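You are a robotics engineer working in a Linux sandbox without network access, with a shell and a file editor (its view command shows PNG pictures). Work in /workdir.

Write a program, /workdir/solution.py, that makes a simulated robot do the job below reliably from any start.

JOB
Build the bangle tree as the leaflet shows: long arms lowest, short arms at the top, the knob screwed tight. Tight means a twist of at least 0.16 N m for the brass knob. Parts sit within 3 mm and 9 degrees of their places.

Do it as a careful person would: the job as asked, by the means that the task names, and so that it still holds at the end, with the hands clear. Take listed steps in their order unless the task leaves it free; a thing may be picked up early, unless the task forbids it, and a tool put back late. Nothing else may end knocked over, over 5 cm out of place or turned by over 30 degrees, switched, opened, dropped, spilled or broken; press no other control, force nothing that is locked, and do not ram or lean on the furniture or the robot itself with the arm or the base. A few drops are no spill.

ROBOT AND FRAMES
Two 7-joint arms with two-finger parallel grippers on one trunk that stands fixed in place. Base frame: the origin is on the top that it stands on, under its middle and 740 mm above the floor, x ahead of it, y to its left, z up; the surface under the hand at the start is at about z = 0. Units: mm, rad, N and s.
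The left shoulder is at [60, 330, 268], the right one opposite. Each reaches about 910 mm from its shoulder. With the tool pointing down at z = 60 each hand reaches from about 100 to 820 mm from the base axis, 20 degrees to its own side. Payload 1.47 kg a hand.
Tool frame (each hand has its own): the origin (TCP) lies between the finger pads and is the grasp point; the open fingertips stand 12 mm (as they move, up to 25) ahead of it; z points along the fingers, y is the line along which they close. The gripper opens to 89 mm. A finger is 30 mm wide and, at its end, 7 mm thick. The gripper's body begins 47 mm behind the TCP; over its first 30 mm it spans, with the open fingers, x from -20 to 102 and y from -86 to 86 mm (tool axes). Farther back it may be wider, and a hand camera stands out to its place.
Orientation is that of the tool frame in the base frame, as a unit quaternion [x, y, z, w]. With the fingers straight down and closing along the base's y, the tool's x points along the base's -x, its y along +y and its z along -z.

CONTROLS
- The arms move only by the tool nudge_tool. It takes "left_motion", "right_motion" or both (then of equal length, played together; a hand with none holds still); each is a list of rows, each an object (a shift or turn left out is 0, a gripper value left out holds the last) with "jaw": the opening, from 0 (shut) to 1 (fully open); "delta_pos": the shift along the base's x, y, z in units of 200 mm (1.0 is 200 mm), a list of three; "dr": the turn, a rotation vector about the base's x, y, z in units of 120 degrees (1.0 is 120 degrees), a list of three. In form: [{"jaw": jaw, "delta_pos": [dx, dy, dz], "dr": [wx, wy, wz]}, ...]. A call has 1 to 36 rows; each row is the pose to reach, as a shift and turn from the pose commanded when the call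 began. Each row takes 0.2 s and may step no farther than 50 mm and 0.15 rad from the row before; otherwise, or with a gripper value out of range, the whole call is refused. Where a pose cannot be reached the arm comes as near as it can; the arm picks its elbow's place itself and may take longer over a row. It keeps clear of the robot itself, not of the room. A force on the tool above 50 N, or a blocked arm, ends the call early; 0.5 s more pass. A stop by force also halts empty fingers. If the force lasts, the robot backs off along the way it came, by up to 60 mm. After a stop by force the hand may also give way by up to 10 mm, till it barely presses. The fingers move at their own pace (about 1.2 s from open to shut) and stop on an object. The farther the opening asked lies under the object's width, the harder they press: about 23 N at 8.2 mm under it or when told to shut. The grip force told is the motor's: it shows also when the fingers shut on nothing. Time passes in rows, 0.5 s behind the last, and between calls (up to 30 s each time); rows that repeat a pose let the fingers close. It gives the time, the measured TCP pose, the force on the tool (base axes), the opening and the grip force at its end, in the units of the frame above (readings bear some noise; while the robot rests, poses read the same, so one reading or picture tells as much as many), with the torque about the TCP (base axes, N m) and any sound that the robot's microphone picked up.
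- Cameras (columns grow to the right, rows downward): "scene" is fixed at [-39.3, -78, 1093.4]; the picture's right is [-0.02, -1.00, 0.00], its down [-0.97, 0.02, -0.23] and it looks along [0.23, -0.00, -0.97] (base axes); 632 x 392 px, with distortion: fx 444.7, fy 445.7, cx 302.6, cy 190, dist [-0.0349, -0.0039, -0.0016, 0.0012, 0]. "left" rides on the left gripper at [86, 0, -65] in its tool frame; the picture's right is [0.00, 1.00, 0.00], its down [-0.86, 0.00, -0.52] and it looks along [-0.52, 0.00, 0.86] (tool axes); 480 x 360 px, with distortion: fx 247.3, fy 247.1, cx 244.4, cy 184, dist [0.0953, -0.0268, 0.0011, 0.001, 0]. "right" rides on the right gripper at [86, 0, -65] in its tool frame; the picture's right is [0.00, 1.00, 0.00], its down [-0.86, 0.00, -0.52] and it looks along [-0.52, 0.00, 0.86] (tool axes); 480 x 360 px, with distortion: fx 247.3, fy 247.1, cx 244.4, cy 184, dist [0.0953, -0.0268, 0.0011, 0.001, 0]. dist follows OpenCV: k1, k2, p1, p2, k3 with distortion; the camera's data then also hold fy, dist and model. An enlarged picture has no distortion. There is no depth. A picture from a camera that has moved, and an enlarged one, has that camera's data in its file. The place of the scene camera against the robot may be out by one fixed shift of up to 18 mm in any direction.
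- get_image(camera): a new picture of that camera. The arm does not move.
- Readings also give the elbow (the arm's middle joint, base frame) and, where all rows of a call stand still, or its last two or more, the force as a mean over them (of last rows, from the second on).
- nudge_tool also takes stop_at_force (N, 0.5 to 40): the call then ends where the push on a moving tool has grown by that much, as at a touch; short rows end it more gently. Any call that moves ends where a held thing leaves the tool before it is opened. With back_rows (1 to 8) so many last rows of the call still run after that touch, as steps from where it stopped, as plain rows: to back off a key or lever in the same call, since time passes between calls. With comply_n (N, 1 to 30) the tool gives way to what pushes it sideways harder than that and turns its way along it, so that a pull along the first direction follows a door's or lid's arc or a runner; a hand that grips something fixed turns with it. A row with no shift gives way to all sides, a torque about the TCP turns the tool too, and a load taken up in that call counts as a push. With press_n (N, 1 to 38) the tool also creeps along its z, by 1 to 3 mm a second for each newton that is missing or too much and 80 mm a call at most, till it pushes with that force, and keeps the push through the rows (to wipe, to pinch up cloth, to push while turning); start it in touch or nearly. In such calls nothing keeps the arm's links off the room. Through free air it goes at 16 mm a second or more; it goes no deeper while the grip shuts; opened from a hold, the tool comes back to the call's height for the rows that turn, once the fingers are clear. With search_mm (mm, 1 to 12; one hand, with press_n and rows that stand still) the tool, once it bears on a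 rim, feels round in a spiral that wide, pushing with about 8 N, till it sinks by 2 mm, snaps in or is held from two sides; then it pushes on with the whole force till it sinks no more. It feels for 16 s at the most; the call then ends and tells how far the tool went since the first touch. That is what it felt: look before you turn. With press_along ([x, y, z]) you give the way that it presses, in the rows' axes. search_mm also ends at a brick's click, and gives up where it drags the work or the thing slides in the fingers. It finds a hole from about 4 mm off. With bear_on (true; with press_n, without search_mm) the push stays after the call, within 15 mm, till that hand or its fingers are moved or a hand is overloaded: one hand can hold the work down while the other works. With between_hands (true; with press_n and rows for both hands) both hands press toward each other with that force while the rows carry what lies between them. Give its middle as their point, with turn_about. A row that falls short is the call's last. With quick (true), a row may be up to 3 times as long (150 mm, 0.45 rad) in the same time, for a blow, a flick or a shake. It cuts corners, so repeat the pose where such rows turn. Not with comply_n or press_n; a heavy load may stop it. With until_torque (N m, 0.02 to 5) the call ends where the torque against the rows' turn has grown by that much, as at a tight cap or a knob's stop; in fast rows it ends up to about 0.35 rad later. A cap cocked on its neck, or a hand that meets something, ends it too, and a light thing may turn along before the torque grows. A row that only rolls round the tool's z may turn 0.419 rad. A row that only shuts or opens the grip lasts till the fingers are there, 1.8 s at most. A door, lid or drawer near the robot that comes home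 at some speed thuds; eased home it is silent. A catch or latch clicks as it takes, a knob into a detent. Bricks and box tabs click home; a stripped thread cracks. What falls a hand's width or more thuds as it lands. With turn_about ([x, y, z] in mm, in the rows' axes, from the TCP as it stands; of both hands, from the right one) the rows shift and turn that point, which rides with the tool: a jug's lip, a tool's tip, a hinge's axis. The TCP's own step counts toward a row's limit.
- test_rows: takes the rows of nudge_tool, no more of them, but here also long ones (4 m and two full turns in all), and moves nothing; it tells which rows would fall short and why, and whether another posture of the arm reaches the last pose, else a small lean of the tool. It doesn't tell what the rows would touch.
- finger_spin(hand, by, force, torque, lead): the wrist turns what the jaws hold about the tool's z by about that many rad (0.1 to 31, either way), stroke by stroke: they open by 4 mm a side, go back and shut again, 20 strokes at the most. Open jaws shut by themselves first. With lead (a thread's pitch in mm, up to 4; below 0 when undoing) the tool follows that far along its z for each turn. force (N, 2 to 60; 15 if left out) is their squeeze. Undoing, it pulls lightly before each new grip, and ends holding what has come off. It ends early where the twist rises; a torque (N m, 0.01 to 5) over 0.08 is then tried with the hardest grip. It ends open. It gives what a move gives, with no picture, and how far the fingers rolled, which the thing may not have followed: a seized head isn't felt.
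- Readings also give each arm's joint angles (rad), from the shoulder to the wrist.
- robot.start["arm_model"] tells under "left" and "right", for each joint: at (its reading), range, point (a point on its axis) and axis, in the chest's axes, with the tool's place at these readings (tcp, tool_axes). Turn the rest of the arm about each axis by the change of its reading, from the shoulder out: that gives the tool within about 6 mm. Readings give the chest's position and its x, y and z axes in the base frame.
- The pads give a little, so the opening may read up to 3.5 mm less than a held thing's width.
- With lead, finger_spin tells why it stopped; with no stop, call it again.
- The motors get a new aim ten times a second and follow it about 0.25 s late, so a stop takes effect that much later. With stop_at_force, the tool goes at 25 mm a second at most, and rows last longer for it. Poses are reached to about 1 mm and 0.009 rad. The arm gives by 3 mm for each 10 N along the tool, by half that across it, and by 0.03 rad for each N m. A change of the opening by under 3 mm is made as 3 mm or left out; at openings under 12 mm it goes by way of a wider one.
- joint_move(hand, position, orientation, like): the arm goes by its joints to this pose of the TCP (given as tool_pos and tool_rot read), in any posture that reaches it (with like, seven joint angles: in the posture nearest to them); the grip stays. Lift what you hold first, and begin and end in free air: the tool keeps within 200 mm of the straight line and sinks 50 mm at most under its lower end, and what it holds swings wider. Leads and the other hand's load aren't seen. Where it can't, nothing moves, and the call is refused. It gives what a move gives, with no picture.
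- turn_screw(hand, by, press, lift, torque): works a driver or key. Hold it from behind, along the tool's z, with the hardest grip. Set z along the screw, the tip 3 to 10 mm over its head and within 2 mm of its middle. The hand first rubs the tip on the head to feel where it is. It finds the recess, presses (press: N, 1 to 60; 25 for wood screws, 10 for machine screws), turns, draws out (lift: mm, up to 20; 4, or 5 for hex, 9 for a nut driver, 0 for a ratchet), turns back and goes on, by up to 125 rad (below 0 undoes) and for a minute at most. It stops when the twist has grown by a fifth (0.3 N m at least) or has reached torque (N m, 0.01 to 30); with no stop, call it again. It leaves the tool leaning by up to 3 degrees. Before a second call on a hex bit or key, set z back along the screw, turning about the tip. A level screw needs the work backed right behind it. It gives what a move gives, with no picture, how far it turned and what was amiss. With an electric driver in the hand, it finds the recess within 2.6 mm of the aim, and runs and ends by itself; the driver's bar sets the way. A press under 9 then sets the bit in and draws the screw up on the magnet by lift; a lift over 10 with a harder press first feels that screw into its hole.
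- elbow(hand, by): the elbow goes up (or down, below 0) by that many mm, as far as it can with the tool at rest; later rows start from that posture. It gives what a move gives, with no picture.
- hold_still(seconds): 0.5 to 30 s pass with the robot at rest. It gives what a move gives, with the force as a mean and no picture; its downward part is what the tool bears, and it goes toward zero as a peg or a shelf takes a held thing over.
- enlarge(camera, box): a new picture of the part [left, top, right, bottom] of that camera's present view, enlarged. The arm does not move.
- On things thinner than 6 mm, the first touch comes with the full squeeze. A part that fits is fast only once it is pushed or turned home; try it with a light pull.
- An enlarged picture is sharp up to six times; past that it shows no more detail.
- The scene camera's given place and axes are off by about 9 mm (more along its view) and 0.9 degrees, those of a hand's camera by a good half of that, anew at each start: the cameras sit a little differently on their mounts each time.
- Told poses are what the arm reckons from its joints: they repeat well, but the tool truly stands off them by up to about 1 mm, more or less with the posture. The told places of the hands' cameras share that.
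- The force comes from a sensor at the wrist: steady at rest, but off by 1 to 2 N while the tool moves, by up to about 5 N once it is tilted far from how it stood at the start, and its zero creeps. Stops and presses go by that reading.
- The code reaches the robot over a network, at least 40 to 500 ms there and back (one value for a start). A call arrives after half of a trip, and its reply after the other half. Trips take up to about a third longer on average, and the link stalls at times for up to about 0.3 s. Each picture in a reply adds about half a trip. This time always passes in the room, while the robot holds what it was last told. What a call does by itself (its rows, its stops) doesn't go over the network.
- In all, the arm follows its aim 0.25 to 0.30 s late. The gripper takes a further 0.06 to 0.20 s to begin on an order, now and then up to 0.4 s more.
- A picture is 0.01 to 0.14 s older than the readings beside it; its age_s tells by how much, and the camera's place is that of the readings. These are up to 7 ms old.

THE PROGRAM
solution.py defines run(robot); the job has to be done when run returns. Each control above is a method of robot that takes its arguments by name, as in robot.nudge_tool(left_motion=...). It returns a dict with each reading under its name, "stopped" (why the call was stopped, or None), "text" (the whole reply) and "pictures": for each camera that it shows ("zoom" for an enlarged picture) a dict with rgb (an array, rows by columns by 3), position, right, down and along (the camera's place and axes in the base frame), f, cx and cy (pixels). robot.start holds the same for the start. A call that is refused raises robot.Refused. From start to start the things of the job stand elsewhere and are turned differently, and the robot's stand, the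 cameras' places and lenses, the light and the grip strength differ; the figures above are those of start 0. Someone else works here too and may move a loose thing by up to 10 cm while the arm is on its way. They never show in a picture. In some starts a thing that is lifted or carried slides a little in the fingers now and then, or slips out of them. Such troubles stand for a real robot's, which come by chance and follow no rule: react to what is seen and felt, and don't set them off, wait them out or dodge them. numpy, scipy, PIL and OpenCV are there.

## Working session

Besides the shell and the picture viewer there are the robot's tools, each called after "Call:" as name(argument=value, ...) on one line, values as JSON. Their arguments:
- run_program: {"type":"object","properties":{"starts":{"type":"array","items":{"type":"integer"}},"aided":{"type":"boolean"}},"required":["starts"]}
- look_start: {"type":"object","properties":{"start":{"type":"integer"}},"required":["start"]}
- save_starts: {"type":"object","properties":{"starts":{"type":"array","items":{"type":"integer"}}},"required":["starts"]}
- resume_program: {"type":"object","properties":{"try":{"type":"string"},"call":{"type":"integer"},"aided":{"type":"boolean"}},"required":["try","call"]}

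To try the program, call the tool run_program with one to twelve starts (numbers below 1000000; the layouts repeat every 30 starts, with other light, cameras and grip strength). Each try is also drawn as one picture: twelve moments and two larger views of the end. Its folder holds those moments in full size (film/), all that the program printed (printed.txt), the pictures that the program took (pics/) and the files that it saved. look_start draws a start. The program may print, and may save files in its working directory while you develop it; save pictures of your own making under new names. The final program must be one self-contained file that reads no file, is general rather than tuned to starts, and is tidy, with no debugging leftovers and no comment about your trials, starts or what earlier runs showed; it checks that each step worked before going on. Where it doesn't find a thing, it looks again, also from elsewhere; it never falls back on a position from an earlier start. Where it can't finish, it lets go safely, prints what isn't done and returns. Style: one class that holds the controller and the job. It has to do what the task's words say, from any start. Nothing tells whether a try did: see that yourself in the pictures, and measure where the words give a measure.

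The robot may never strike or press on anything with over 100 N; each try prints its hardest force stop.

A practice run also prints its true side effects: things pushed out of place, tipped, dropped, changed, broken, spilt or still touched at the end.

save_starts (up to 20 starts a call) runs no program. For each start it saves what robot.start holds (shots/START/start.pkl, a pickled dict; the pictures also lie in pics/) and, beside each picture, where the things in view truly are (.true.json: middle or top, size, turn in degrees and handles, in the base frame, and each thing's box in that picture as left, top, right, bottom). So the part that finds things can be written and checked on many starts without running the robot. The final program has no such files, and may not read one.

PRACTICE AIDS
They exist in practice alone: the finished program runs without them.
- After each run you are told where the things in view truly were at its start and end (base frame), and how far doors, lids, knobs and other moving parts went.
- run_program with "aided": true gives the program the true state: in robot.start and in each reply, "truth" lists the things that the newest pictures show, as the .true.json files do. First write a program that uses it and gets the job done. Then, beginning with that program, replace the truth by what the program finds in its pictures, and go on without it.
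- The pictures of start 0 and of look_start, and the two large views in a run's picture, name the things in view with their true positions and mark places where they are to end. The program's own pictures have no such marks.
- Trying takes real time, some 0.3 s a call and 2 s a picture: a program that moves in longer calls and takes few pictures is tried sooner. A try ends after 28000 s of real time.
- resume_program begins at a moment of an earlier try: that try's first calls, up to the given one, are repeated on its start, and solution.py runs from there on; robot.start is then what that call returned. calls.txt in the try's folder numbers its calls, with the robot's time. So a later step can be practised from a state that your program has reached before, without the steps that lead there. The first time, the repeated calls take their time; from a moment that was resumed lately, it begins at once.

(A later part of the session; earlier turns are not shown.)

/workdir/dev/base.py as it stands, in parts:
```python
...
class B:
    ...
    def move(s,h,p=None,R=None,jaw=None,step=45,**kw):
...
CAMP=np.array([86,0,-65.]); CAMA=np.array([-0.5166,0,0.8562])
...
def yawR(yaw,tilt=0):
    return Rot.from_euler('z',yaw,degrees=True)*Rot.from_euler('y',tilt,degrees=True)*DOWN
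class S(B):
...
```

View /workdir/pics/b.png

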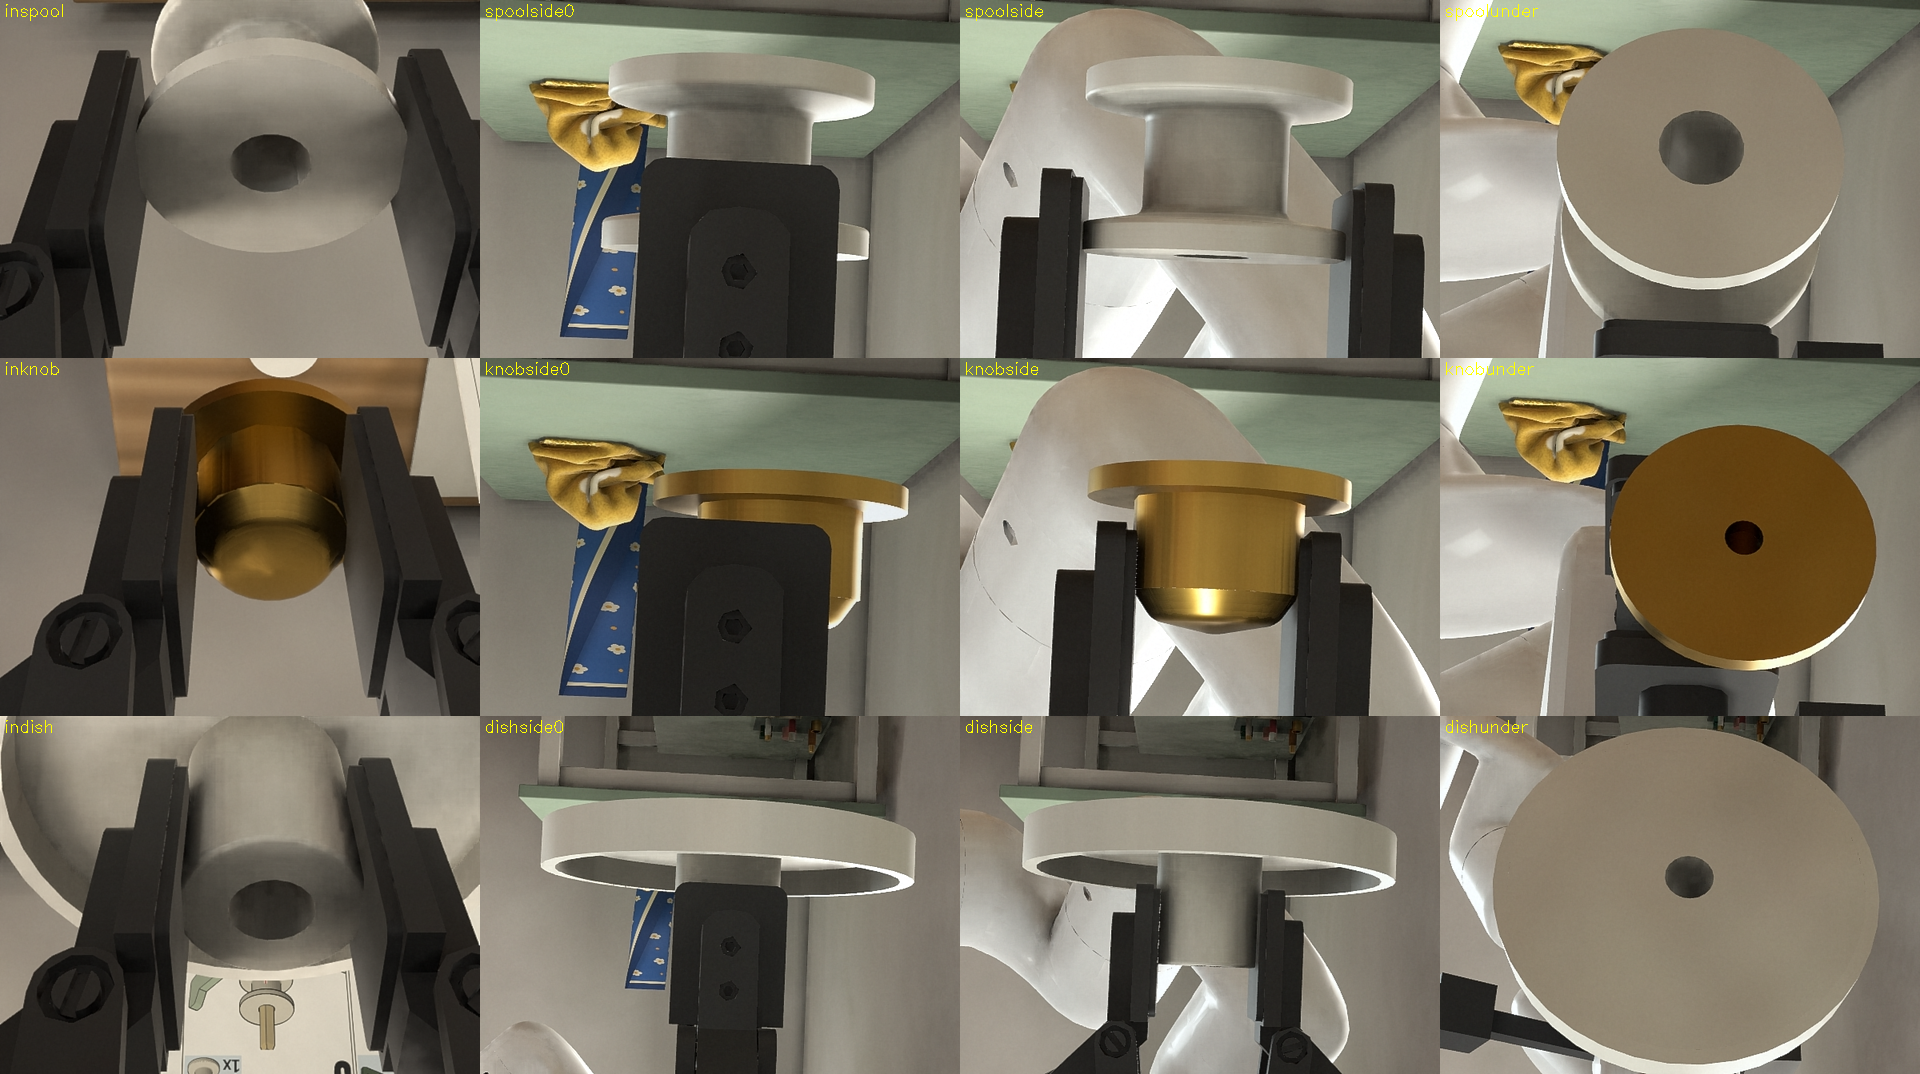

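```bash
cd /workdir; cat > dev/truth.py <<'E'
import json
def things(s):
    T={}
    for c in ('scene','left','right'):
        for t in json.load(open(f'/workdir/shots/{s%30}/pics/000_{c}.true.json'))['things']:
            T[(t['name'],tuple(t['centre']))]=t
    return list(T.values())
E
python3 - <<'E'
import sys; sys.path.insert(0,'dev')
from truth import things
import numpy as np,pickle
from scipy.spatial.transform import Rotation as Rot
for s in range(30):
    out=[]
    T=things(s); f=[t for t in T if 'foot' in t['name']][0]
    for t in T:
        c=np.array(t['centre'][:2])
        for n,b,l in(('L',(60,330),150),('R',(60,-330),150),('P',(0,0),140)):
            d=np.linalg.norm(c-b)
            if d<l or ('foot' in t['name'] and d<290): out.append(f"{t['name']}@{n}{d:.0f}{tuple(c.astype(int).tolist())}y{t['yaw']:.0f}")
    near=sorted((round(np.linalg.norm(np.array(t['centre'][:2])-f['centre'][:2])),t['name']) for t in T if t is not f)[:3]
    print(s,out,near)
for s in range(0,30,4):
    d=pickle.load(open(f'shots/{s}/start.pkl','rb'))
    for h in('left','right'):
        p=d['pictures'][h]; R=Rot.from_quat(d[h+'_tool_rot']).as_matrix()
        print(s,h,np.round(R.T@(p['position']-d[h+'_tool_pos']),1),np.round(R.T@p['along'],3),np.round(R.T@p['right'],3),p['f'],p['cx'],p['cy'],p['dist'])
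E
cat dev/base.py > solution.py; cat >> solution.py <<'E'
import time
def run(robot):
    b=S(robot); views=[]
    def snap(h,box=(0,0,480,360)):
        try: q=robot.enlarge(camera=h,box=list(box))['pictures']['zoom']
        except robot.Refused as e: print(e); return
        views.append((h,q,{k:v for k,v in b.last.items() if k!='pictures'}))
    def cam(c,yaw,tilt):
        R=yawR(yaw,tilt); return np.array(c)-R.apply(CAMP),R
    for h in('left','right'): b.move(h,[*b.pos[h][:2],400])
    b.move('left',[300,400,400],yawR(60)); b.move('left',[100,650,400],yawR(120))
    b.move('right',[350,-400,400],yawR(-30))
    for c,yaw,tilt in [([330,-620,480],-60,25),([330,-400,480],-30,10),([330,-120,480],0,25),([300,-100,480],0,0)]:
        b.move('right',*cam(c,yaw,tilt),step=35); b.last=robot.hold_still(seconds=0.5); snap('right')
    snap('right',(0,0,240,180)); snap('right',(240,0,480,180))
    b.move('right',[300,-400,400],yawR(-60)); b.move('right',[100,-650,400],yawR(-120))
    o=robot.get_image(camera='scene'); views.append(('scene',o['pictures']['scene'],{}))
    b.move('left',[300,400,400],yawR(60))
    for c,yaw,tilt in [([330,300,480],30,10),([330,100,480],0,25),([300,100,480],0,0)]:
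        b.move('left',*cam(c,yaw,tilt),step=35); b.last=robot.hold_still(seconds=0.5); snap('left')
    pickle.dump(views,open('views.pkl','wb'))
E
```

```text
0 ['pale hub@R133(118, -210)y179', 'medium arm@P122(122, -5)y-1', 'medium arm@P135(121, 60)y18'] [(156, 'pale hub'), (161, 'long arm'), (168, 'long arm')]
1 ['medium arm@P106(34, 100)y103'] [(159, 'long arm'), (162, 'pale hub'), (172, 'spool')]
2 [] [(133, 'spool'), (135, 'pale hub'), (138, 'medium arm')]
3 ['marble foot@R174(230, -365)y-63', 'short arm@P128(127, -13)y-5'] [(131, 'long arm'), (179, 'dark hub'), (181, 'long arm')]
4 ['marble foot@P279(277, 30)y-3', 'medium arm@L149(119, 193)y-13', 'short arm@L106(166, 322)y34'] [(149, 'spool'), (167, 'pale hub'), (187, 'long arm')]
5 ['marble foot@P280(275, -52)y89', 'pale hub@P130(124, 38)y74'] [(154, 'pin dish'), (174, 'long arm'), (174, 'spool')]
6 ['spool@R133(193, -320)y-113'] [(131, 'long arm'), (134, 'spool'), (158, 'dark hub')]
7 ['marble foot@R202(261, -346)y-39'] [(167, 'medium arm'), (169, 'spool'), (194, 'short arm')]
8 ['marble foot@R215(231, -461)y13', 'short arm@R137(118, -206)y4'] [(200, 'long arm'), (213, 'spool'), (218, 'medium arm')]
9 ['marble foot@R158(217, -345)y15', 'medium arm@R74(61, -256)y-178', 'medium arm@R122(99, -214)y3'] [(150, 'long arm'), (154, 'spool'), (176, 'medium arm')]
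10 [] [(143, 'medium arm'), (149, 'spool'), (154, 'long arm')]
11 ['pin dish@R142(194, -377)y-11', 'medium arm@P136(104, 88)y-28'] [(129, 'pale hub'), (133, 'spool'), (145, 'spool')]
12 ['marble foot@R281(339, -360)y54', 'short arm@P120(116, -32)y29'] [(156, 'spool'), (168, 'medium arm'), (177, 'long arm')]
13 ['marble foot@R214(202, -490)y86', 'medium arm@P135(32, -131)y-168', 'pale hub@R148(207, -316)y74'] [(155, 'dark hub'), (174, 'pale hub'), (178, 'spool')]
14 ['marble foot@R216(269, -385)y113'] [(154, 'medium arm'), (165, 'spool'), (174, 'medium arm')]
15 ['marble foot@R238(275, -228)y-14', 'medium arm@P136(13, -135)y152', 'short arm@P119(119, 10)y-6'] [(153, 'long arm'), (180, 'medium arm'), (220, 'long arm')]
16 ['medium arm@P139(139, -4)y-5', 'spool@R97(91, -238)y-80'] [(148, 'spool'), (183, 'pale hub'), (192, 'dark hub')]
17 ['medium arm@P114(102, 51)y-124'] [(143, 'dark hub'), (148, 'medium arm'), (163, 'long arm')]
18 ['medium arm@P105(81, -67)y74'] [(181, 'long arm'), (199, 'pin dish'), (211, 'medium arm')]
19 ['medium arm@R142(186, -265)y159', 'short arm@P108(91, -58)y-36'] [(167, 'long arm'), (180, 'medium arm'), (183, 'long arm')]
20 ['marble foot@R220(278, -358)y-109'] [(155, 'spool'), (159, 'medium arm'), (164, 'long arm')]
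21 ['short arm@L145(155, 220)y142'] [(160, 'long arm'), (167, 'pin dish'), (190, 'medium arm')]
22 ['pale hub@R135(132, -444)y-78', 'medium arm@R146(206, -336)y6'] [(133, 'long arm'), (147, 'spool'), (192, 'long arm')]
23 ['dark hub@R136(114, -205)y166', 'medium arm@P122(122, -8)y13', 'pale hub@R126(116, -443)y-81'] [(139, 'medium arm'), (187, 'long arm'), (189, 'pale hub')]
24 ['pale hub@R126(62, -456)y104', 'short arm@R133(188, -294)y-19'] [(135, 'spool'), (136, 'medium arm'), (167, 'long arm')]
25 [] [(126, 'long arm'), (141, 'long arm'), (142, 'medium arm')]
26 ['short arm@P118(109, 44)y-72'] [(149, 'long arm'), (158, 'long arm'), (200, 'long arm')]
27 ['spool@R122(166, -391)y-93'] [(162, 'long arm'), (193, 'pin dish'), (210, 'spool')]
28 ['marble foot@P279(276, -40)y-26', 'pale hub@R110(91, -224)y-153'] [(136, 'medium arm'), (160, 'dark hub'), (175, 'medium arm')]
29 ['medium arm@L150(173, 232)y-152', 'short arm@L124(180, 300)y-17'] [(117, 'long arm'), (146, 'medium arm'), (165, 'pale hub')]
0 left [ 86.   -0.1 -64.9] [-0.516 -0.001  0.856] [-0.001  1.    -0.   ] 247.3 244.4 184.0 [ 0.0953 -0.0268  0.0011  0.001   0.    ]
0 right [ 86.3  -0.4 -65.7] [-0.516 -0.     0.857] [-0.001  1.    -0.   ] 247.3 244.4 184.0 [ 0.0953 -0.0268  0.0011  0.001   0.    ]
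4 left [ 86.3  -0.7 -64.9] [-0.518 -0.     0.856] [0.001 1.    0.001] 247.3 244.4 184.0 [ 0.0953 -0.0268  0.0011  0.001   0.    ]
4 right [ 87.2   0.2 -66. ] [-0.517 -0.     0.856] [0.001 1.    0.001] 247.3 244.4 184.0 [ 0.0953 -0.0268  0.0011  0.001   0.    ]
8 left [ 86.7  -0.5 -65.1] [-0.517 -0.002  0.856] [-0.001  1.     0.001] 247.3 244.4 184.0 [ 0.0953 -0.0268  0.0011  0.001   0.    ]
8 right [ 86.9   0.3 -65.9] [-0.517 -0.001  0.856] [-0.  1.  0.] 247.3 244.4 184.0 [ 0.0953 -0.0268  0.0011  0.001   0.    ]
12 left [ 86.8  -0.3 -65.1] [-0.517 -0.     0.856] [0.001 1.    0.001] 247.3 244.4 184.0 [ 0.0953 -0.0268  0.0011  0.001   0.    ]
12 right [ 86.8   0.5 -65.7] [-0.518  0.     0.856] [0.002 1.    0.001] 247.3 244.4 184.0 [ 0.0953 -0.0268  0.0011  0.001   0.    ]
16 left [ 86.5   0.5 -64.8] [-0.517  0.001  0.856] [ 0.     1.    -0.001] 247.3 244.4 184.0 [ 0.0953 -0.0268  0.0011  0.001   0.    ]
16 right [ 85.7   0.2 -65.6] [-0.517  0.001  0.856] [ 0.001  1.    -0.   ] 247.3 244.4 184.0 [ 0.0953 -0.0268  0.0011  0.001   0.    ]
20 left [ 86.9  -0.4 -64.9] [-0.517 -0.001  0.856] [-0.001  1.     0.001] 247.3 244.4 184.0 [ 0.0953 -0.0268  0.0011  0.001   0.    ]
20 right [ 87.    0.2 -65.8] [-0.516 -0.001  0.857] [-0.001  1.     0.001] 247.3 244.4 184.0 [ 0.0953 -0.0268  0.0011  0.001   0.    ]
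24 left [ 86.8  -0.2 -65. ] [-0.518  0.002  0.856] [ 0.001  1.    -0.001] 247.3 244.4 184.0 [ 0.0953 -0.0268  0.0011  0.001   0.    ]
24 right [ 86.9  -0.  -65.5] [-0.518  0.001  0.855] [-0.001  1.    -0.001] 247.3 244.4 184.0 [ 0.0953 -0.0268  0.0011  0.001   0.    ]
28 left [ 86.7  -0.1 -64.8] [-0.517 -0.002  0.856] [-0.001  1.     0.001] 247.3 244.4 184.0 [ 0.0953 -0.0268  0.0011  0.001   0.    ]
28 right [ 86.2   0.7 -65.7] [-0.516 -0.001  0.857] [-0.001  1.     0.   ] 247.3 244.4 184.0 [ 0.0953 -0.0268  0.0011  0.001   0.    ]
```

Call:
run_program(starts=[0,4,7,9,12,19], aided=true)

```text
start 0: the program ran to its end; ended at 44 s after 32 calls; force stops 0; side effects: none; picture: runs/010_start0/film.png
truly, at the start (base frame, mm): marble foot middle [303.0, -72.0, 98.0], turned 58.0 degrees; pin dish middle [429.0, -261.0, 20.0], turned 165.0 degrees; pale hub middle [118.0, -210.0, 11.0], turned 179.0 degrees; long arm middle [454.0, -16.0, 14.0], turned -113.0 degrees; long arm middle [391.0, 71.0, 14.0], turned 3.0 degrees; long arm middle [469.0, 154.0, 14.0], turned 4.0 degrees; long arm middle [541.0, 238.0, 14.0], turned 171.0 degrees; spool middle [551.0, -411.0, 16.0], turned -8.0 degrees; dark hub middle [248.0, -384.0, 11.0], turned 7.0 degrees; medium arm middle [426.0, 267.0, 14.0], turned -115.0 degrees; medium arm middle [331.0, 296.0, 14.0], turned -159.0 degrees; medium arm middle [122.0, -5.0, 14.0], turned -1.0 degrees; medium arm middle [121.0, 60.0, 14.0], turned 18.0 degrees; spool middle [219.0, -268.0, 16.0], turned -12.0 degrees; pale hub middle [301.0, -228.0, 11.0], turned 79.0 degrees; short arm middle [226.0, 81.0, 14.0], turned -29.0 degrees
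truly, at the end (base frame, mm): marble foot middle [303.0, -72.0, 98.0], turned 58.0 degrees; pin dish middle [429.0, -261.0, 20.0], turned 165.0 degrees; pale hub middle [118.0, -210.0, 11.0], turned 179.0 degrees; long arm middle [454.0, -16.0, 14.0], turned -113.0 degrees; long arm middle [391.0, 71.0, 14.0], turned 3.0 degrees; long arm middle [469.0, 154.0, 14.0], turned 4.0 degrees; long arm middle [541.0, 238.0, 14.0], turned 171.0 degrees; spool middle [551.0, -411.0, 16.0], turned -8.0 degrees; dark hub middle [248.0, -384.0, 11.0], turned 7.0 degrees; medium arm middle [426.0, 267.0, 14.0], turned -115.0 degrees; medium arm middle [331.0, 296.0, 14.0], turned -159.0 degrees; medium arm middle [122.0, -5.0, 14.0], turned -1.0 degrees; medium arm middle [121.0, 60.0, 14.0], turned 18.0 degrees; spool middle [219.0, -268.0, 16.0], turned -12.0 degrees; pale hub middle [301.0, -228.0, 11.0], turned 79.0 degrees; short arm middle [226.0, 81.0, 14.0], turned -29.0 degrees

start 4: the program ran to its end; ended at 54 s after 32 calls; force stops 0; side effects: none; picture: runs/010_start4/film.png
truly, at the start (base frame, mm): marble foot middle [277.0, 30.0, 98.0], turned -3.0 degrees; pin dish middle [397.0, -138.0, 20.0], turned -177.0 degrees; pale hub middle [121.0, 89.0, 11.0], turned -85.0 degrees; long arm middle [429.0, 175.0, 14.0], turned -102.0 degrees; long arm middle [322.0, 211.0, 14.0], turned 1.0 degrees; long arm middle [404.0, 293.0, 14.0], turned -7.0 degrees; long arm middle [355.0, 344.0, 14.0], turned -174.0 degrees; spool middle [417.0, -22.0, 16.0], turned 145.0 degrees; dark hub middle [454.0, -271.0, 11.0], turned -180.0 degrees; medium arm middle [488.0, 360.0, 14.0], turned 29.0 degrees; medium arm middle [503.0, 469.0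, 14.0], turned 17.0 degrees; medium arm middle [119.0, 193.0, 14.0], turned -13.0 degrees; medium arm middle [196.0, 263.0, 14.0], turned 176.0 degrees; spool middle [218.0, -191.0, 16.0], turned -51.0 degrees; pale hub middle [245.0, -332.0, 11.0], turned -59.0 degrees; short arm middle [166.0, 322.0, 14.0], turned 34.0 degrees
truly, at the end (base frame, mm): marble foot middle [277.0, 30.0, 98.0], turned -3.0 degrees; pin dish middle [397.0, -138.0, 20.0], turned -177.0 degrees; long arm middle [429.0, 175.0, 14.0], turned -102.0 degrees; long arm middle [322.0, 211.0, 14.0], turned 1.0 degrees; long arm middle [404.0, 293.0, 14.0], turned -7.0 degrees; long arm middle [355.0, 344.0, 14.0], turned -174.0 degrees; spool middle [417.0, -22.0, 16.0], turned 145.0 degrees; dark hub middle [454.0, -271.0, 11.0], turned -180.0 degrees; medium arm middle [488.0, 360.0, 14.0], turned 29.0 degrees; medium arm middle [503.0, 469.0, 14.0], turned 17.0 degrees; spool middle [218.0, -191.0, 16.0], turned -51.0 degrees; pale hub middle [245.0, -332.0, 11.0], turned -59.0 degrees; short arm middle [310.0, 415.0, 14.0], turned 168.0 degrees; short arm middle [297.0, 278.0, 14.0], turned 6.0 degrees; short arm middle [85.0, 464.0, 14.0], turned -119.0 degrees; brass knob middle [553.0, -336.0, 14.0], turned -6.0 degrees

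start 7: the program ran to its end; ended at 44 s after 32 calls; force stops 0; side effects: none; picture: runs/010_start7/film.png
truly, at the start (base frame, mm): marble foot middle [261.0, -346.0, 98.0], turned -39.0 degrees; pin dish middle [402.0, -542.0, 20.0], turned 90.0 degrees; pale hub middle [390.0, -718.0, 11.0], turned 167.0 degrees; long arm middle [453.0, -272.0, 14.0], turned -122.0 degrees; long arm middle [408.0, -175.0, 14.0], turned 13.0 degrees; long arm middle [483.0, -101.0, 14.0], turned -179.0 degrees; long arm middle [434.0, -52.0, 14.0], turned -7.0 degrees; spool middle [95.0, -700.0, 16.0], turned 6.0 degrees; dark hub middle [168.0, -535.0, 11.0], turned 145.0 degrees; medium arm middle [482.0, -3.0, 14.0], turned -4.0 degrees; medium arm middle [608.0, 28.0, 14.0], turned 2.0 degrees; medium arm middle [181.0, -199.0, 14.0], turned 8.0 degrees; medium arm middle [154.0, -120.0, 14.0], turned 85.0 degrees; spool middle [421.0, -399.0, 16.0], turned 177.0 degrees; pale hub middle [296.0, -730.0, 11.0], turned -93.0 degrees; short arm middle [264.0, -152.0, 14.0], turned -12.0 degrees
truly, at the end (base frame, mm): marble foot middle [261.0, -346.0, 98.0], turned -39.0 degrees; pin dish middle [402.0, -542.0, 20.0], turned 90.0 degrees; pale hub middle [390.0, -718.0, 11.0], turned 167.0 degrees; long arm middle [453.0, -272.0, 14.0], turned -122.0 degrees; long arm middle [408.0, -175.0, 14.0], turned 13.0 degrees; long arm middle [483.0, -101.0, 14.0], turned -179.0 degrees; long arm middle [434.0, -52.0, 14.0], turned -7.0 degrees; spool middle [95.0, -700.0, 16.0], turned 6.0 degrees; dark hub middle [168.0, -535.0, 11.0], turned 145.0 degrees; medium arm middle [482.0, -3.0, 14.0], turned -4.0 degrees; medium arm middle [608.0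, 28.0, 14.0], turned 2.0 degrees; medium arm middle [181.0, -199.0, 14.0], turned 8.0 degrees; medium arm middle [154.0, -120.0, 14.0], turned 85.0 degrees; pale hub middle [296.0, -730.0, 11.0], turned -93.0 degrees; short arm middle [264.0, -152.0, 14.0], turned -12.0 degrees; short arm middle [228.0, -47.0, 14.0], turned 5.0 degrees
STOP None 22.387307450203274 ['right hand out of reach, approached as far as the arm can: row 8 (row 8: joint 1 at its end (1 is at the shoulder); short by 23.0 mm and 0.07 rad)', "right joints allow a turn about the tool's z of: [0.175, -5.934]"]

start 9: the program ran to its end; ended at 42 s after 32 calls; force stops 0; side effects: none; picture: runs/010_start9/film.png
truly, at the start (base frame, mm): marble foot middle [217.0, -345.0, 98.0], turned 15.0 degrees; pin dish middle [383.0, -537.0, 20.0], turned -132.0 degrees; pale hub middle [428.0, -343.0, 11.0], turned 177.0 degrees; long arm middle [397.0, -163.0, 14.0], turned -23.0 degrees; long arm middle [343.0, -263.0, 14.0], turned -87.0 degrees; long arm middle [357.0, -94.0, 14.0], turned 4.0 degrees; long arm middle [430.0, -45.0, 14.0], turned -2.0 degrees; spool middle [233.0, -498.0, 16.0], turned -78.0 degrees; dark hub middle [154.0, -510.0, 11.0], turned 105.0 degrees; medium arm middle [453.0, 18.0, 14.0], turned 15.0 degrees; medium arm middle [377.0, 41.0, 14.0], turned 75.0 degrees; medium arm middle [61.0, -256.0, 14.0], turned -178.0 degrees; medium arm middle [99.0, -214.0, 14.0], turned 3.0 degrees; short arm middle [169.0, -127.0, 14.0], turned 35.0 degrees; short arm middle [146.0, -56.0, 14.0], turned -15.0 degrees; short arm middle [174.0, 5.0, 14.0], turned -172.0 degrees
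truly, at the end (base frame, mm): marble foot middle [217.0, -345.0, 98.0], turned 15.0 degrees; pin dish middle [383.0, -537.0, 20.0], turned -132.0 degrees; pale hub middle [428.0, -343.0, 11.0], turned 177.0 degrees; long arm middle [397.0, -163.0, 14.0], turned -23.0 degrees; long arm middle [343.0, -263.0, 14.0], turned -87.0 degrees; long arm middle [357.0, -94.0, 14.0], turned 4.0 degrees; long arm middle [430.0, -45.0, 14.0], turned -2.0 degrees; spool middle [233.0, -498.0, 16.0], turned -78.0 degrees; dark hub middle [154.0, -510.0, 11.0], turned 105.0 degrees; medium arm middle [453.0, 18.0, 14.0], turned 15.0 degrees; medium arm middle [377.0, 41.0, 14.0], turned 75.0 degrees; medium arm middle [61.0, -256.0, 14.0], turned -178.0 degrees; medium arm middle [99.0, -214.0, 14.0], turned 3.0 degrees; spool middle [429.0, -671.0, 16.0], turned 7.0 degrees; pale hub middle [214.0, -660.0, 11.0], turned -111.0 degrees; short arm middle [169.0, -127.0, 14.0], turned 35.0 degrees

start 12: the program ran to its end; ended at 38 s after 32 calls; force stops 0; side effects: none; picture: runs/010_start12/film.png
truly, at the start (base frame, mm): marble foot middle [339.0, -360.0, 98.0], turned 54.0 degrees; pin dish middle [440.0, -545.0, 20.0], turned 90.0 degrees; pale hub middle [171.0, -441.0, 11.0], turned -5.0 degrees; long arm middle [388.0, -190.0, 14.0], turned 12.0 degrees; long arm middle [403.0, -141.0, 14.0], turned 0.0 degrees; long arm middle [493.0, -99.0, 14.0], turned -6.0 degrees; long arm middle [362.0, -18.0, 14.0], turned -5.0 degrees; spool middle [214.0, -733.0, 16.0], turned 79.0 degrees; dark hub middle [138.0, -668.0, 11.0], turned -82.0 degrees; medium arm middle [621.0, -61.0, 14.0], turned 65.0 degrees; medium arm middle [520.0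, -17.0, 14.0], turned -28.0 degrees; medium arm middle [247.0, -219.0, 14.0], turned -170.0 degrees; medium arm middle [308.0, -106.0, 14.0], turned -118.0 degrees; spool middle [315.0, -514.0, 16.0], turned -130.0 degrees; pale hub middle [151.0, -532.0, 11.0], turned 130.0 degrees; short arm middle [116.0, -32.0, 14.0], turned 29.0 degrees
truly, at the end (base frame, mm): marble foot middle [339.0, -360.0, 98.0], turned 54.0 degrees; pin dish middle [440.0, -545.0, 20.0], turned 90.0 degrees; pale hub middle [171.0, -441.0, 11.0], turned -5.0 degrees; long arm middle [388.0, -190.0, 14.0], turned 12.0 degrees; long arm middle [403.0, -141.0, 14.0], turned 0.0 degrees; long arm middle [493.0, -99.0, 14.0], turned -6.0 degrees; long arm middle [362.0, -18.0, 14.0], turned -5.0 degrees; spool middle [214.0, -733.0, 16.0], turned 79.0 degrees; dark hub middle [138.0, -668.0, 11.0], turned -82.0 degrees; medium arm middle [621.0, -61.0, 14.0], turned 65.0 degrees; medium arm middle [520.0, -17.0, 14.0], turned -28.0 degrees; medium arm middle [247.0, -219.0, 14.0], turned -170.0 degrees; medium arm middle [308.0, -106.0, 14.0], turned -118.0 degrees; spool middle [315.0, -514.0, 16.0], turned -130.0 degrees; pale hub middle [151.0, -532.0, 11.0], turned 130.0 degrees; short arm middle [116.0, -32.0, 14.0], turned 29.0 degrees
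STOP None 22.571644141733852 ['right hand out of reach, approached as far as the arm can: row 8 (row 8: joint 1 at its end (1 is at the shoulder); short by 23.0 mm and 0.052 rad)', "right joints allow a turn about the tool's z of: [0.175, -5.934]"]

start 19: the program ran to its end; ended at 46 s after 32 calls; force stops 0; side effects: none; picture: runs/010_start19/film.png
truly, at the start (base frame, mm): marble foot middle [355.0, -328.0, 98.0], turned -14.0 degrees; pin dish middle [431.0, -503.0, 20.0], turned -89.0 degrees; long arm middle [229.0, -195.0, 14.0], turned 2.0 degrees; long arm middle [369.0, -162.0, 14.0], turned -5.0 degrees; long arm middle [440.0, -94.0, 14.0], turned 7.0 degrees; long arm middle [358.0, -50.0, 14.0], turned 5.0 degrees; spool middle [420.0, -610.0, 16.0], turned -15.0 degrees; dark hub middle [300.0, -533.0, 11.0], turned -111.0 degrees; medium arm middle [479.0, 5.0, 14.0], turned 1.0 degrees; medium arm middle [341.0, 55.0, 14.0], turned 78.0 degrees; medium arm middle [186.0, -265.0, 14.0], turned 159.0 degrees; medium arm middle [228.0, -143.0, 14.0], turned 15.0 degrees; spool middle [226.0, -703.0, 16.0], turned -59.0 degrees; short arm middle [39.0, -171.0, 14.0], turned 38.0 degrees; short arm middle [91.0, -58.0, 14.0], turned -36.0 degrees; short arm middle [262.0, 10.0, 14.0], turned 16.0 degrees
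truly, at the end (base frame, mm): marble foot middle [355.0, -328.0, 98.0], turned -14.0 degrees; long arm middle [229.0, -195.0, 14.0], turned 2.0 degrees; long arm middle [369.0, -162.0, 14.0], turned -5.0 degrees; long arm middle [440.0, -94.0, 14.0], turned 7.0 degrees; long arm middle [358.0, -50.0, 14.0], turned 5.0 degrees; dark hub middle [300.0, -533.0, 11.0], turned -111.0 degrees; medium arm middle [479.0, 5.0, 14.0], turned 1.0 degrees; medium arm middle [341.0, 55.0, 14.0], turned 78.0 degrees; medium arm middle [186.0, -265.0, 14.0], turned 159.0 degrees; medium arm middle [228.0, -143.0, 14.0], turned 15.0 degrees; spool middle [226.0, -703.0, 16.0], turned -59.0 degrees; pale hub middle [129.0, -595.0, 11.0], turned 133.0 degrees; short arm middle [39.0, -171.0, 14.0], turned 38.0 degrees; short arm middle [91.0, -58.0, 14.0], turned -36.0 degrees; short arm middle [262.0, 10.0, 14.0], turned 16.0 degrees; short arm middle [179.0, -58.0, 14.0], turned 20.0 degrees
STOP None 22.383462927020766 ['right hand out of reach, approached as far as the arm can: row 8 (row 8: joint 1 at its end (1 is at the shoulder); short by 23.0 mm and 0.052 rad)', "right joints allow a turn about the tool's z of: [0.175, -5.934]"]
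```

```bash
ls /workdir/runs
```

```text
002_start1
004_start0
005_start0
006_start0
007_start0
008_start0
009_start0
010_start0
010_start12
010_start19
010_start4
010_start7
010_start9
```

```bash
cd /workdir; cat > /tmp/a.py <<'E'
import pickle,numpy as np,cv2
from scipy.spatial.transform import Rotation as Rot
np.set_printoptions(suppress=True,linewidth=200)
for s in (4,9):
    V=pickle.load(open(f'runs/010_start{s}/views.pkl','rb'))
    for h,p,o in V:
        if h=='scene': continue
        R=Rot.from_quat(o[h+'_tool_rot']).as_matrix()
        print(s,h,o[h+'_tool_pos'],np.round(R.T@(p['position']-o[h+'_tool_pos']),1),np.round(R.T@p['along'],4),np.round(R.T@p['right'],4),p['f'],p['cx'],p['cy'],p['rgb'].shape,o[h+'_joint angles'],o[h+'_elbow'])
rows=[]
for s in (4,9,7,12):
    V=pickle.load(open(f'runs/010_start{s}/views.pkl','rb'))
    rows.append(np.hstack([cv2.resize(V[i][1]['rgb'][:,:,::-1],(480,360)) for i in (0,1,2,8)]))
cv2.imwrite('pics/a.png',np.vstack(rows))
E
python3 /tmp/a.py
```

```text
4 right [356.3, -663.1, 384.7] [ 87.1  -0.8 -65.6] [-0.5194  0.001   0.8546] [ 0.001   1.     -0.0005] 255.9 244.5 183.2 (358, 480, 3) [-0.567, 0.368, -0.457, 1.121, 0.197, 2.124, -3.06] [173.0, -429.8, 525.1]
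4 right [393.7, -436.9, 400.7] [ 87.1  -0.2 -65.8] [-0.5175 -0.0017  0.8557] [-0.0009  1.      0.0015] 255.9 244.5 183.2 (358, 480, 3) [-0.173, -0.248, -0.133, 1.775, 0.003, 1.787, -2.911] [38.1, -332.9, 564.9]
4 right [380.1, -120.3, 385.0] [ 87.3   0.2 -65.6] [-0.518  -0.0009  0.8554] [-0.0001  1.      0.001 ] 255.9 244.5 183.2 (358, 480, 3) [0.195, 0.03, 0.257, 1.541, 0.195, 1.963, -2.649] [115.9, -305.0, 558.9]
4 right [386.2, -100.1, 414.7] [ 87.   -0.2 -66. ] [-0.5171 -0.0007  0.8559] [0.0017 1.     0.0018] 255.9 244.5 183.2 (358, 480, 3) [0.239, -0.241, 0.311, 1.742, 0.073, 1.628, -2.595] [36.1, -319.0, 564.9]
4 right [386.2, -100.1, 414.7] [ 87.   -0.2 -66. ] [-0.5171 -0.0007  0.8559] [0.0017 1.     0.0018] 511.8 483.0 366.5 (358, 480, 3) [0.239, -0.241, 0.311, 1.742, 0.073, 1.628, -2.595] [36.1, -319.0, 564.9]
4 right [386.2, -100.1, 414.7] [ 87.   -0.2 -66. ] [-0.5171 -0.0007  0.8559] [0.0017 1.     0.0019] 511.8 14.9 366.5 (358, 480, 3) [0.239, -0.241, 0.311, 1.742, 0.073, 1.628, -2.595] [36.1, -319.0, 564.9]
4 left [393.7, 337.5, 401.3] [ 86.9  -0.4 -65. ] [-0.5179 -0.0012  0.8555] [0.0005 1.     0.0017] 255.9 244.5 183.2 (358, 480, 3) [-2.077, -1.21, 0.757, 1.712, 0.843, 2.393, 2.559] [218.2, 119.9, 407.9]
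4 left [380.3, 100.3, 385.1] [ 86.7  -0.5 -65.1] [-0.5183 -0.0009  0.8552] [0.0001 1.     0.0012] 255.9 244.5 183.2 (358, 480, 3) [-1.824, -1.222, 0.892, 1.333, 1.08, 2.7, 2.716] [165.8, 84.0, 399.1]
4 left [386.4, 100.5, 414.7] [ 86.3  -0.6 -65.1] [-0.5175 -0.0003  0.8557] [0.0012 1.     0.0011] 255.9 244.5 183.2 (358, 480, 3) [-1.665, -1.349, 0.625, 1.592, 1.178, 2.477, 2.717] [116.8, 58.0, 373.9]
9 right [355.0, -663.5, 385.2] [ 87.    1.  -65.8] [-0.5149  0.0003  0.8573] [0.0027 1.     0.0013] 255.9 244.5 183.2 (358, 480, 3) [1.457, -0.761, -1.616, 1.096, -0.52, 2.231, -2.44] [89.1, -539.2, 478.0]
9 right [393.4, -436.9, 400.6] [ 86.2   0.7 -66.1] [-0.517   0.0019  0.856 ] [ 0.0007  1.     -0.0017] 255.9 244.5 183.2 (358, 480, 3) [1.161, -0.677, -0.963, 1.745, -0.433, 1.923, -2.396] [35.9, -494.0, 515.0]
9 right [380.7, -119.8, 384.7] [ 86.4   0.5 -66.1] [-0.5171  0.0004  0.8559] [0.0019 1.     0.0008] 255.9 244.5 183.2 (358, 480, 3) [1.688, 0.117, -1.332, 1.532, 0.279, 1.99, -2.747] [104.9, -278.1, 557.9]
9 right [386.2, -100.0, 415.0] [ 85.6   0.6 -66.3] [-0.5174  0.0014  0.8558] [ 0.0014  1.     -0.0008] 255.9 244.5 183.2 (358, 480, 3) [1.717, -0.387, -0.841, 1.728, -0.286, 1.679, -2.253] [109.9, -402.1, 553.0]
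9 right [386.2, -100.0, 415.0] [ 85.6   0.6 -66.3] [-0.5174  0.0014  0.8558] [ 0.0014  1.     -0.0008] 511.8 483.0 366.5 (358, 480, 3) [1.717, -0.387, -0.841, 1.728, -0.286, 1.679, -2.253] [109.9, -402.1, 553.0]
9 right [386.2, -100.0, 415.0] [ 85.6   0.6 -66.3] [-0.5174  0.0015  0.8558] [ 0.0014  1.     -0.0008] 511.8 14.9 366.5 (358, 480, 3) [1.717, -0.387, -0.841, 1.728, -0.286, 1.679, -2.253] [109.9, -402.1, 553.0]
9 left [393.1, 337.7, 400.8] [ 86.5   0.6 -65.1] [-0.5184  0.001   0.8551] [ 0.0012  0.9999 -0.0005] 255.9 244.5 183.2 (358, 480, 3) [0.483, -0.365, -0.433, 1.847, -0.049, 1.77, -2.536] [17.1, 376.8, 559.3]
9 left [380.4, 100.6, 384.7] [ 86.8   0.7 -64.6] [-0.5177  0.0016  0.8557] [ 0.0013  1.     -0.0012] 255.9 244.5 183.2 (358, 480, 3) [0.7, 0.065, -0.23, 1.504, 0.225, 1.963, -2.625] [121.1, 294.0, 557.0]
9 left [386.0, 100.7, 415.4] [ 86.6   0.6 -65.1] [-0.5173  0.0012  0.8558] [ 0.0017  1.     -0.0003] 255.9 244.5 183.2 (358, 480, 3) [0.759, -0.227, -0.12, 1.738, -0.03, 1.63, -2.501] [52.9, 345.0, 564.9]
```

View /workdir/pics/a.png

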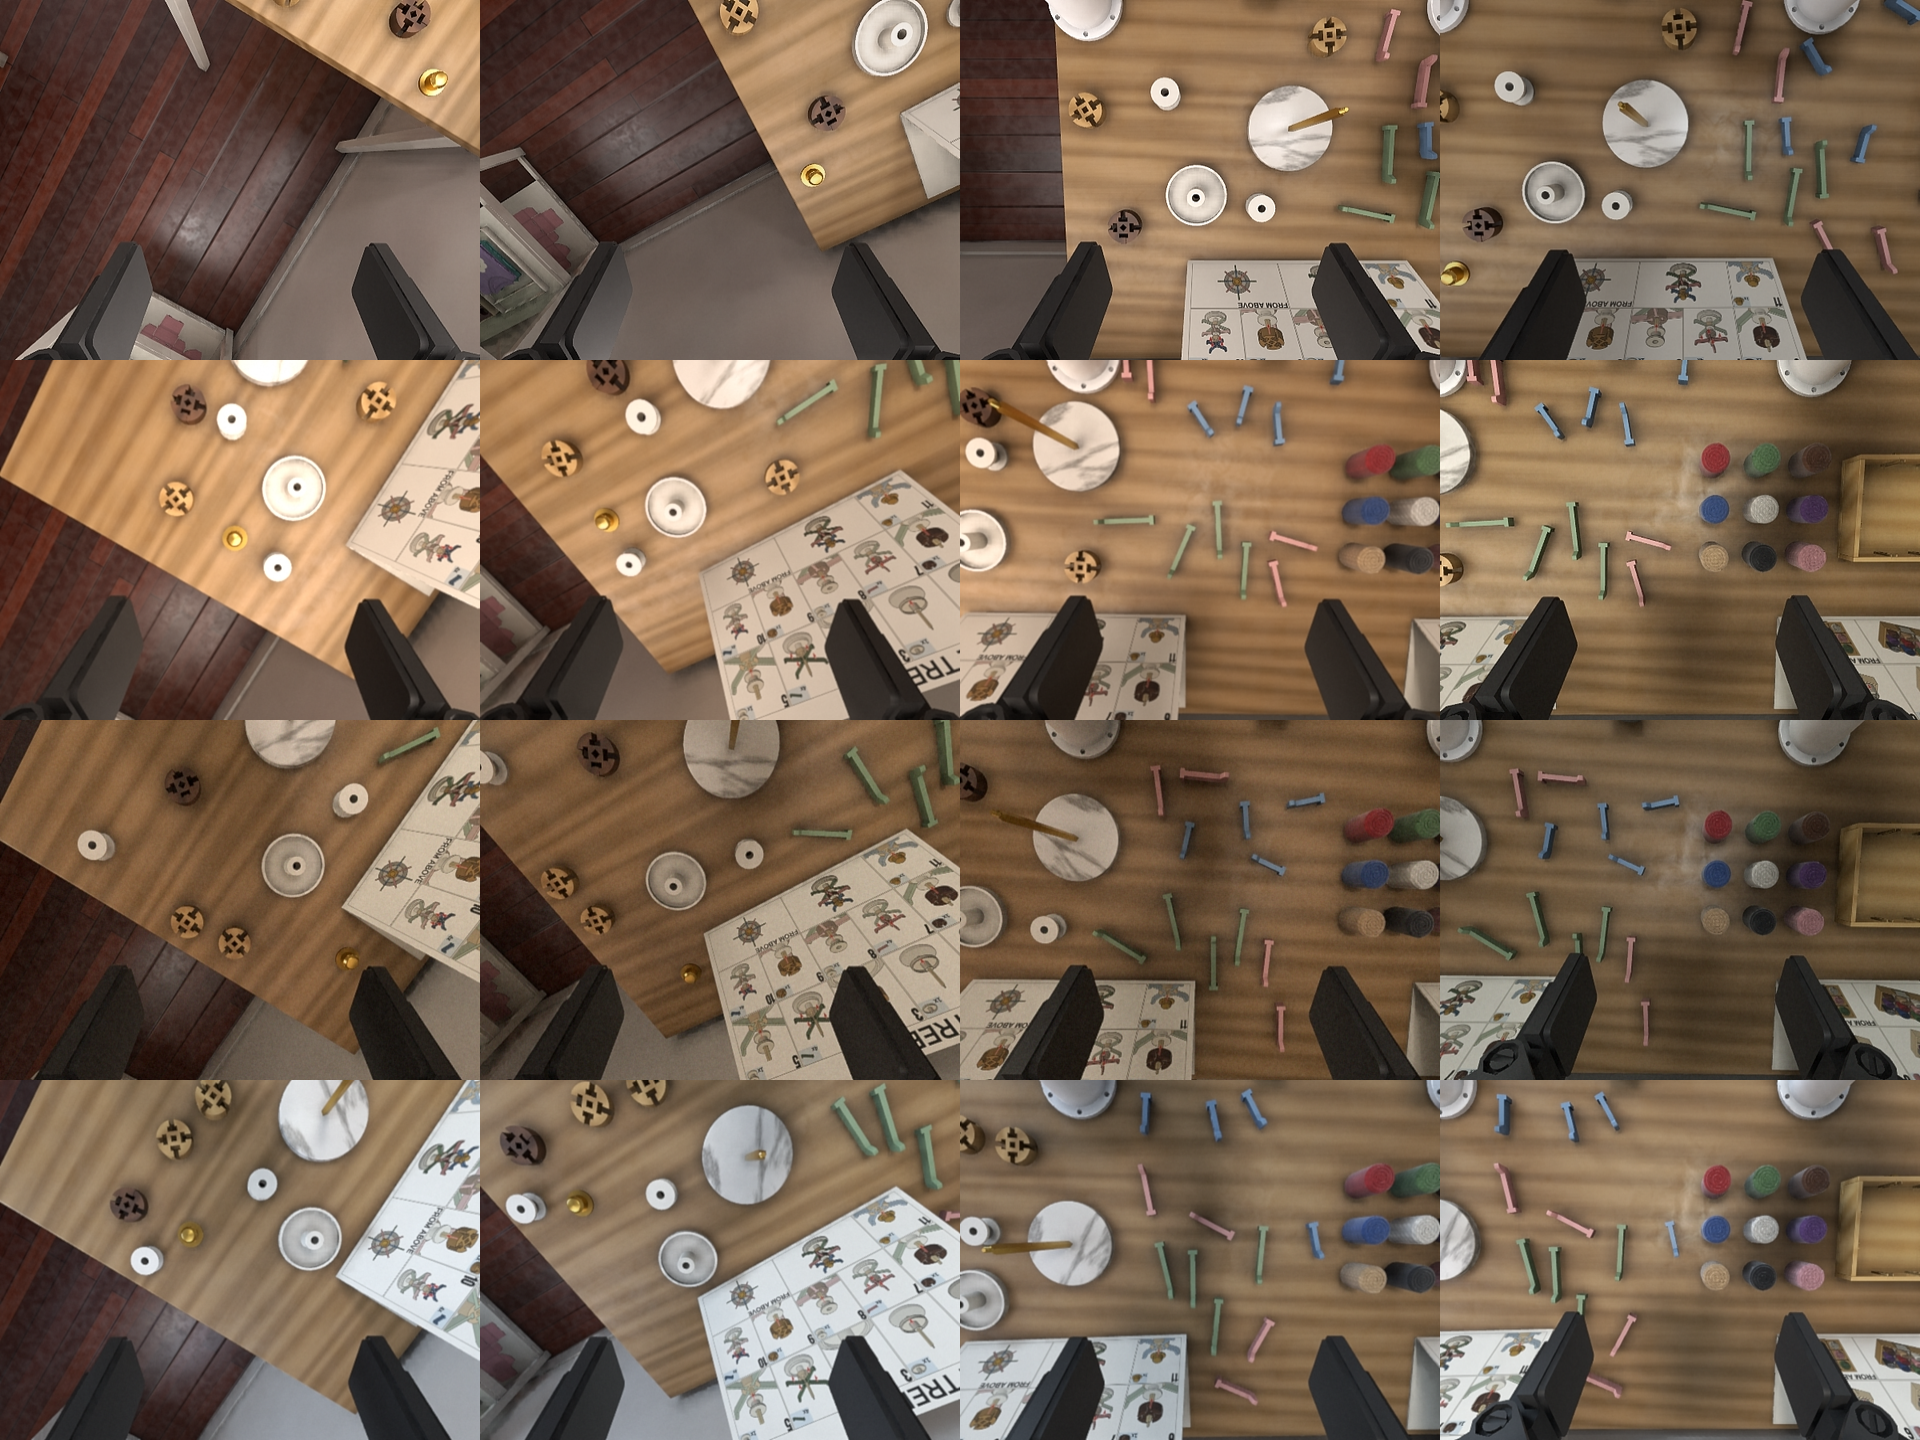

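```bash
cd /workdir; cat > /tmp/a.py <<'E'
import pickle,numpy as np,cv2
rows=[]
for s,i in ((4,2),(9,0),(7,8),(12,2)):
    V=pickle.load(open(f'runs/010_start{s}/views.pkl','rb'))
    im=V[i][1]['rgb'].astype(np.float32); g=cv2.GaussianBlur(im,(0,0),0.8)+4
    L=np.log(g); a=L[...,0]-L[...,1]; b=L[...,2]-L[...,1]; l=L.mean(2)
    c=np.array([0.25,-0.4])
    for r in (0.3,0.2,0.12,0.1):
        m=np.hypot(a-c[0],b-c[1])<r; c=np.array([np.median(a[m]),np.median(b[m])])
    print(s,c,np.median(l[m]),m.mean())
    a-=c[0]; b-=c[1]
    f=lambda x,k:cv2.applyColorMap(np.clip(128+x*k,0,255).astype(np.uint8),cv2.COLORMAP_TURBO)
    gx=cv2.Sobel(L,cv2.CV_32F,1,0)/8; gy=cv2.Sobel(L,cv2.CV_32F,0,1)/8
    G=np.sqrt((gx**2+gy**2).mean(2))
    rows.append(np.hstack([V[i][1]['rgb'][:,:,::-1],f(a,300),f(b,200),cv2.cvtColor(np.clip(G*2000,0,255).astype(np.uint8),cv2.COLOR_GRAY2BGR)]))
cv2.imwrite('pics/a.png',np.vstack(rows))
E
python3 /tmp/a.py
```

```text
4 [ 0.24463916 -0.32373357] 4.7790227 0.49913873370577283
9 [ 0.27430367 -0.37234187] 5.014774 0.41894785847299815
7 [ 0.20984888 -0.3275528 ] 4.3761296 0.6034043296089385
12 [ 0.18443155 -0.25670767] 4.6025696 0.624487895716946
```

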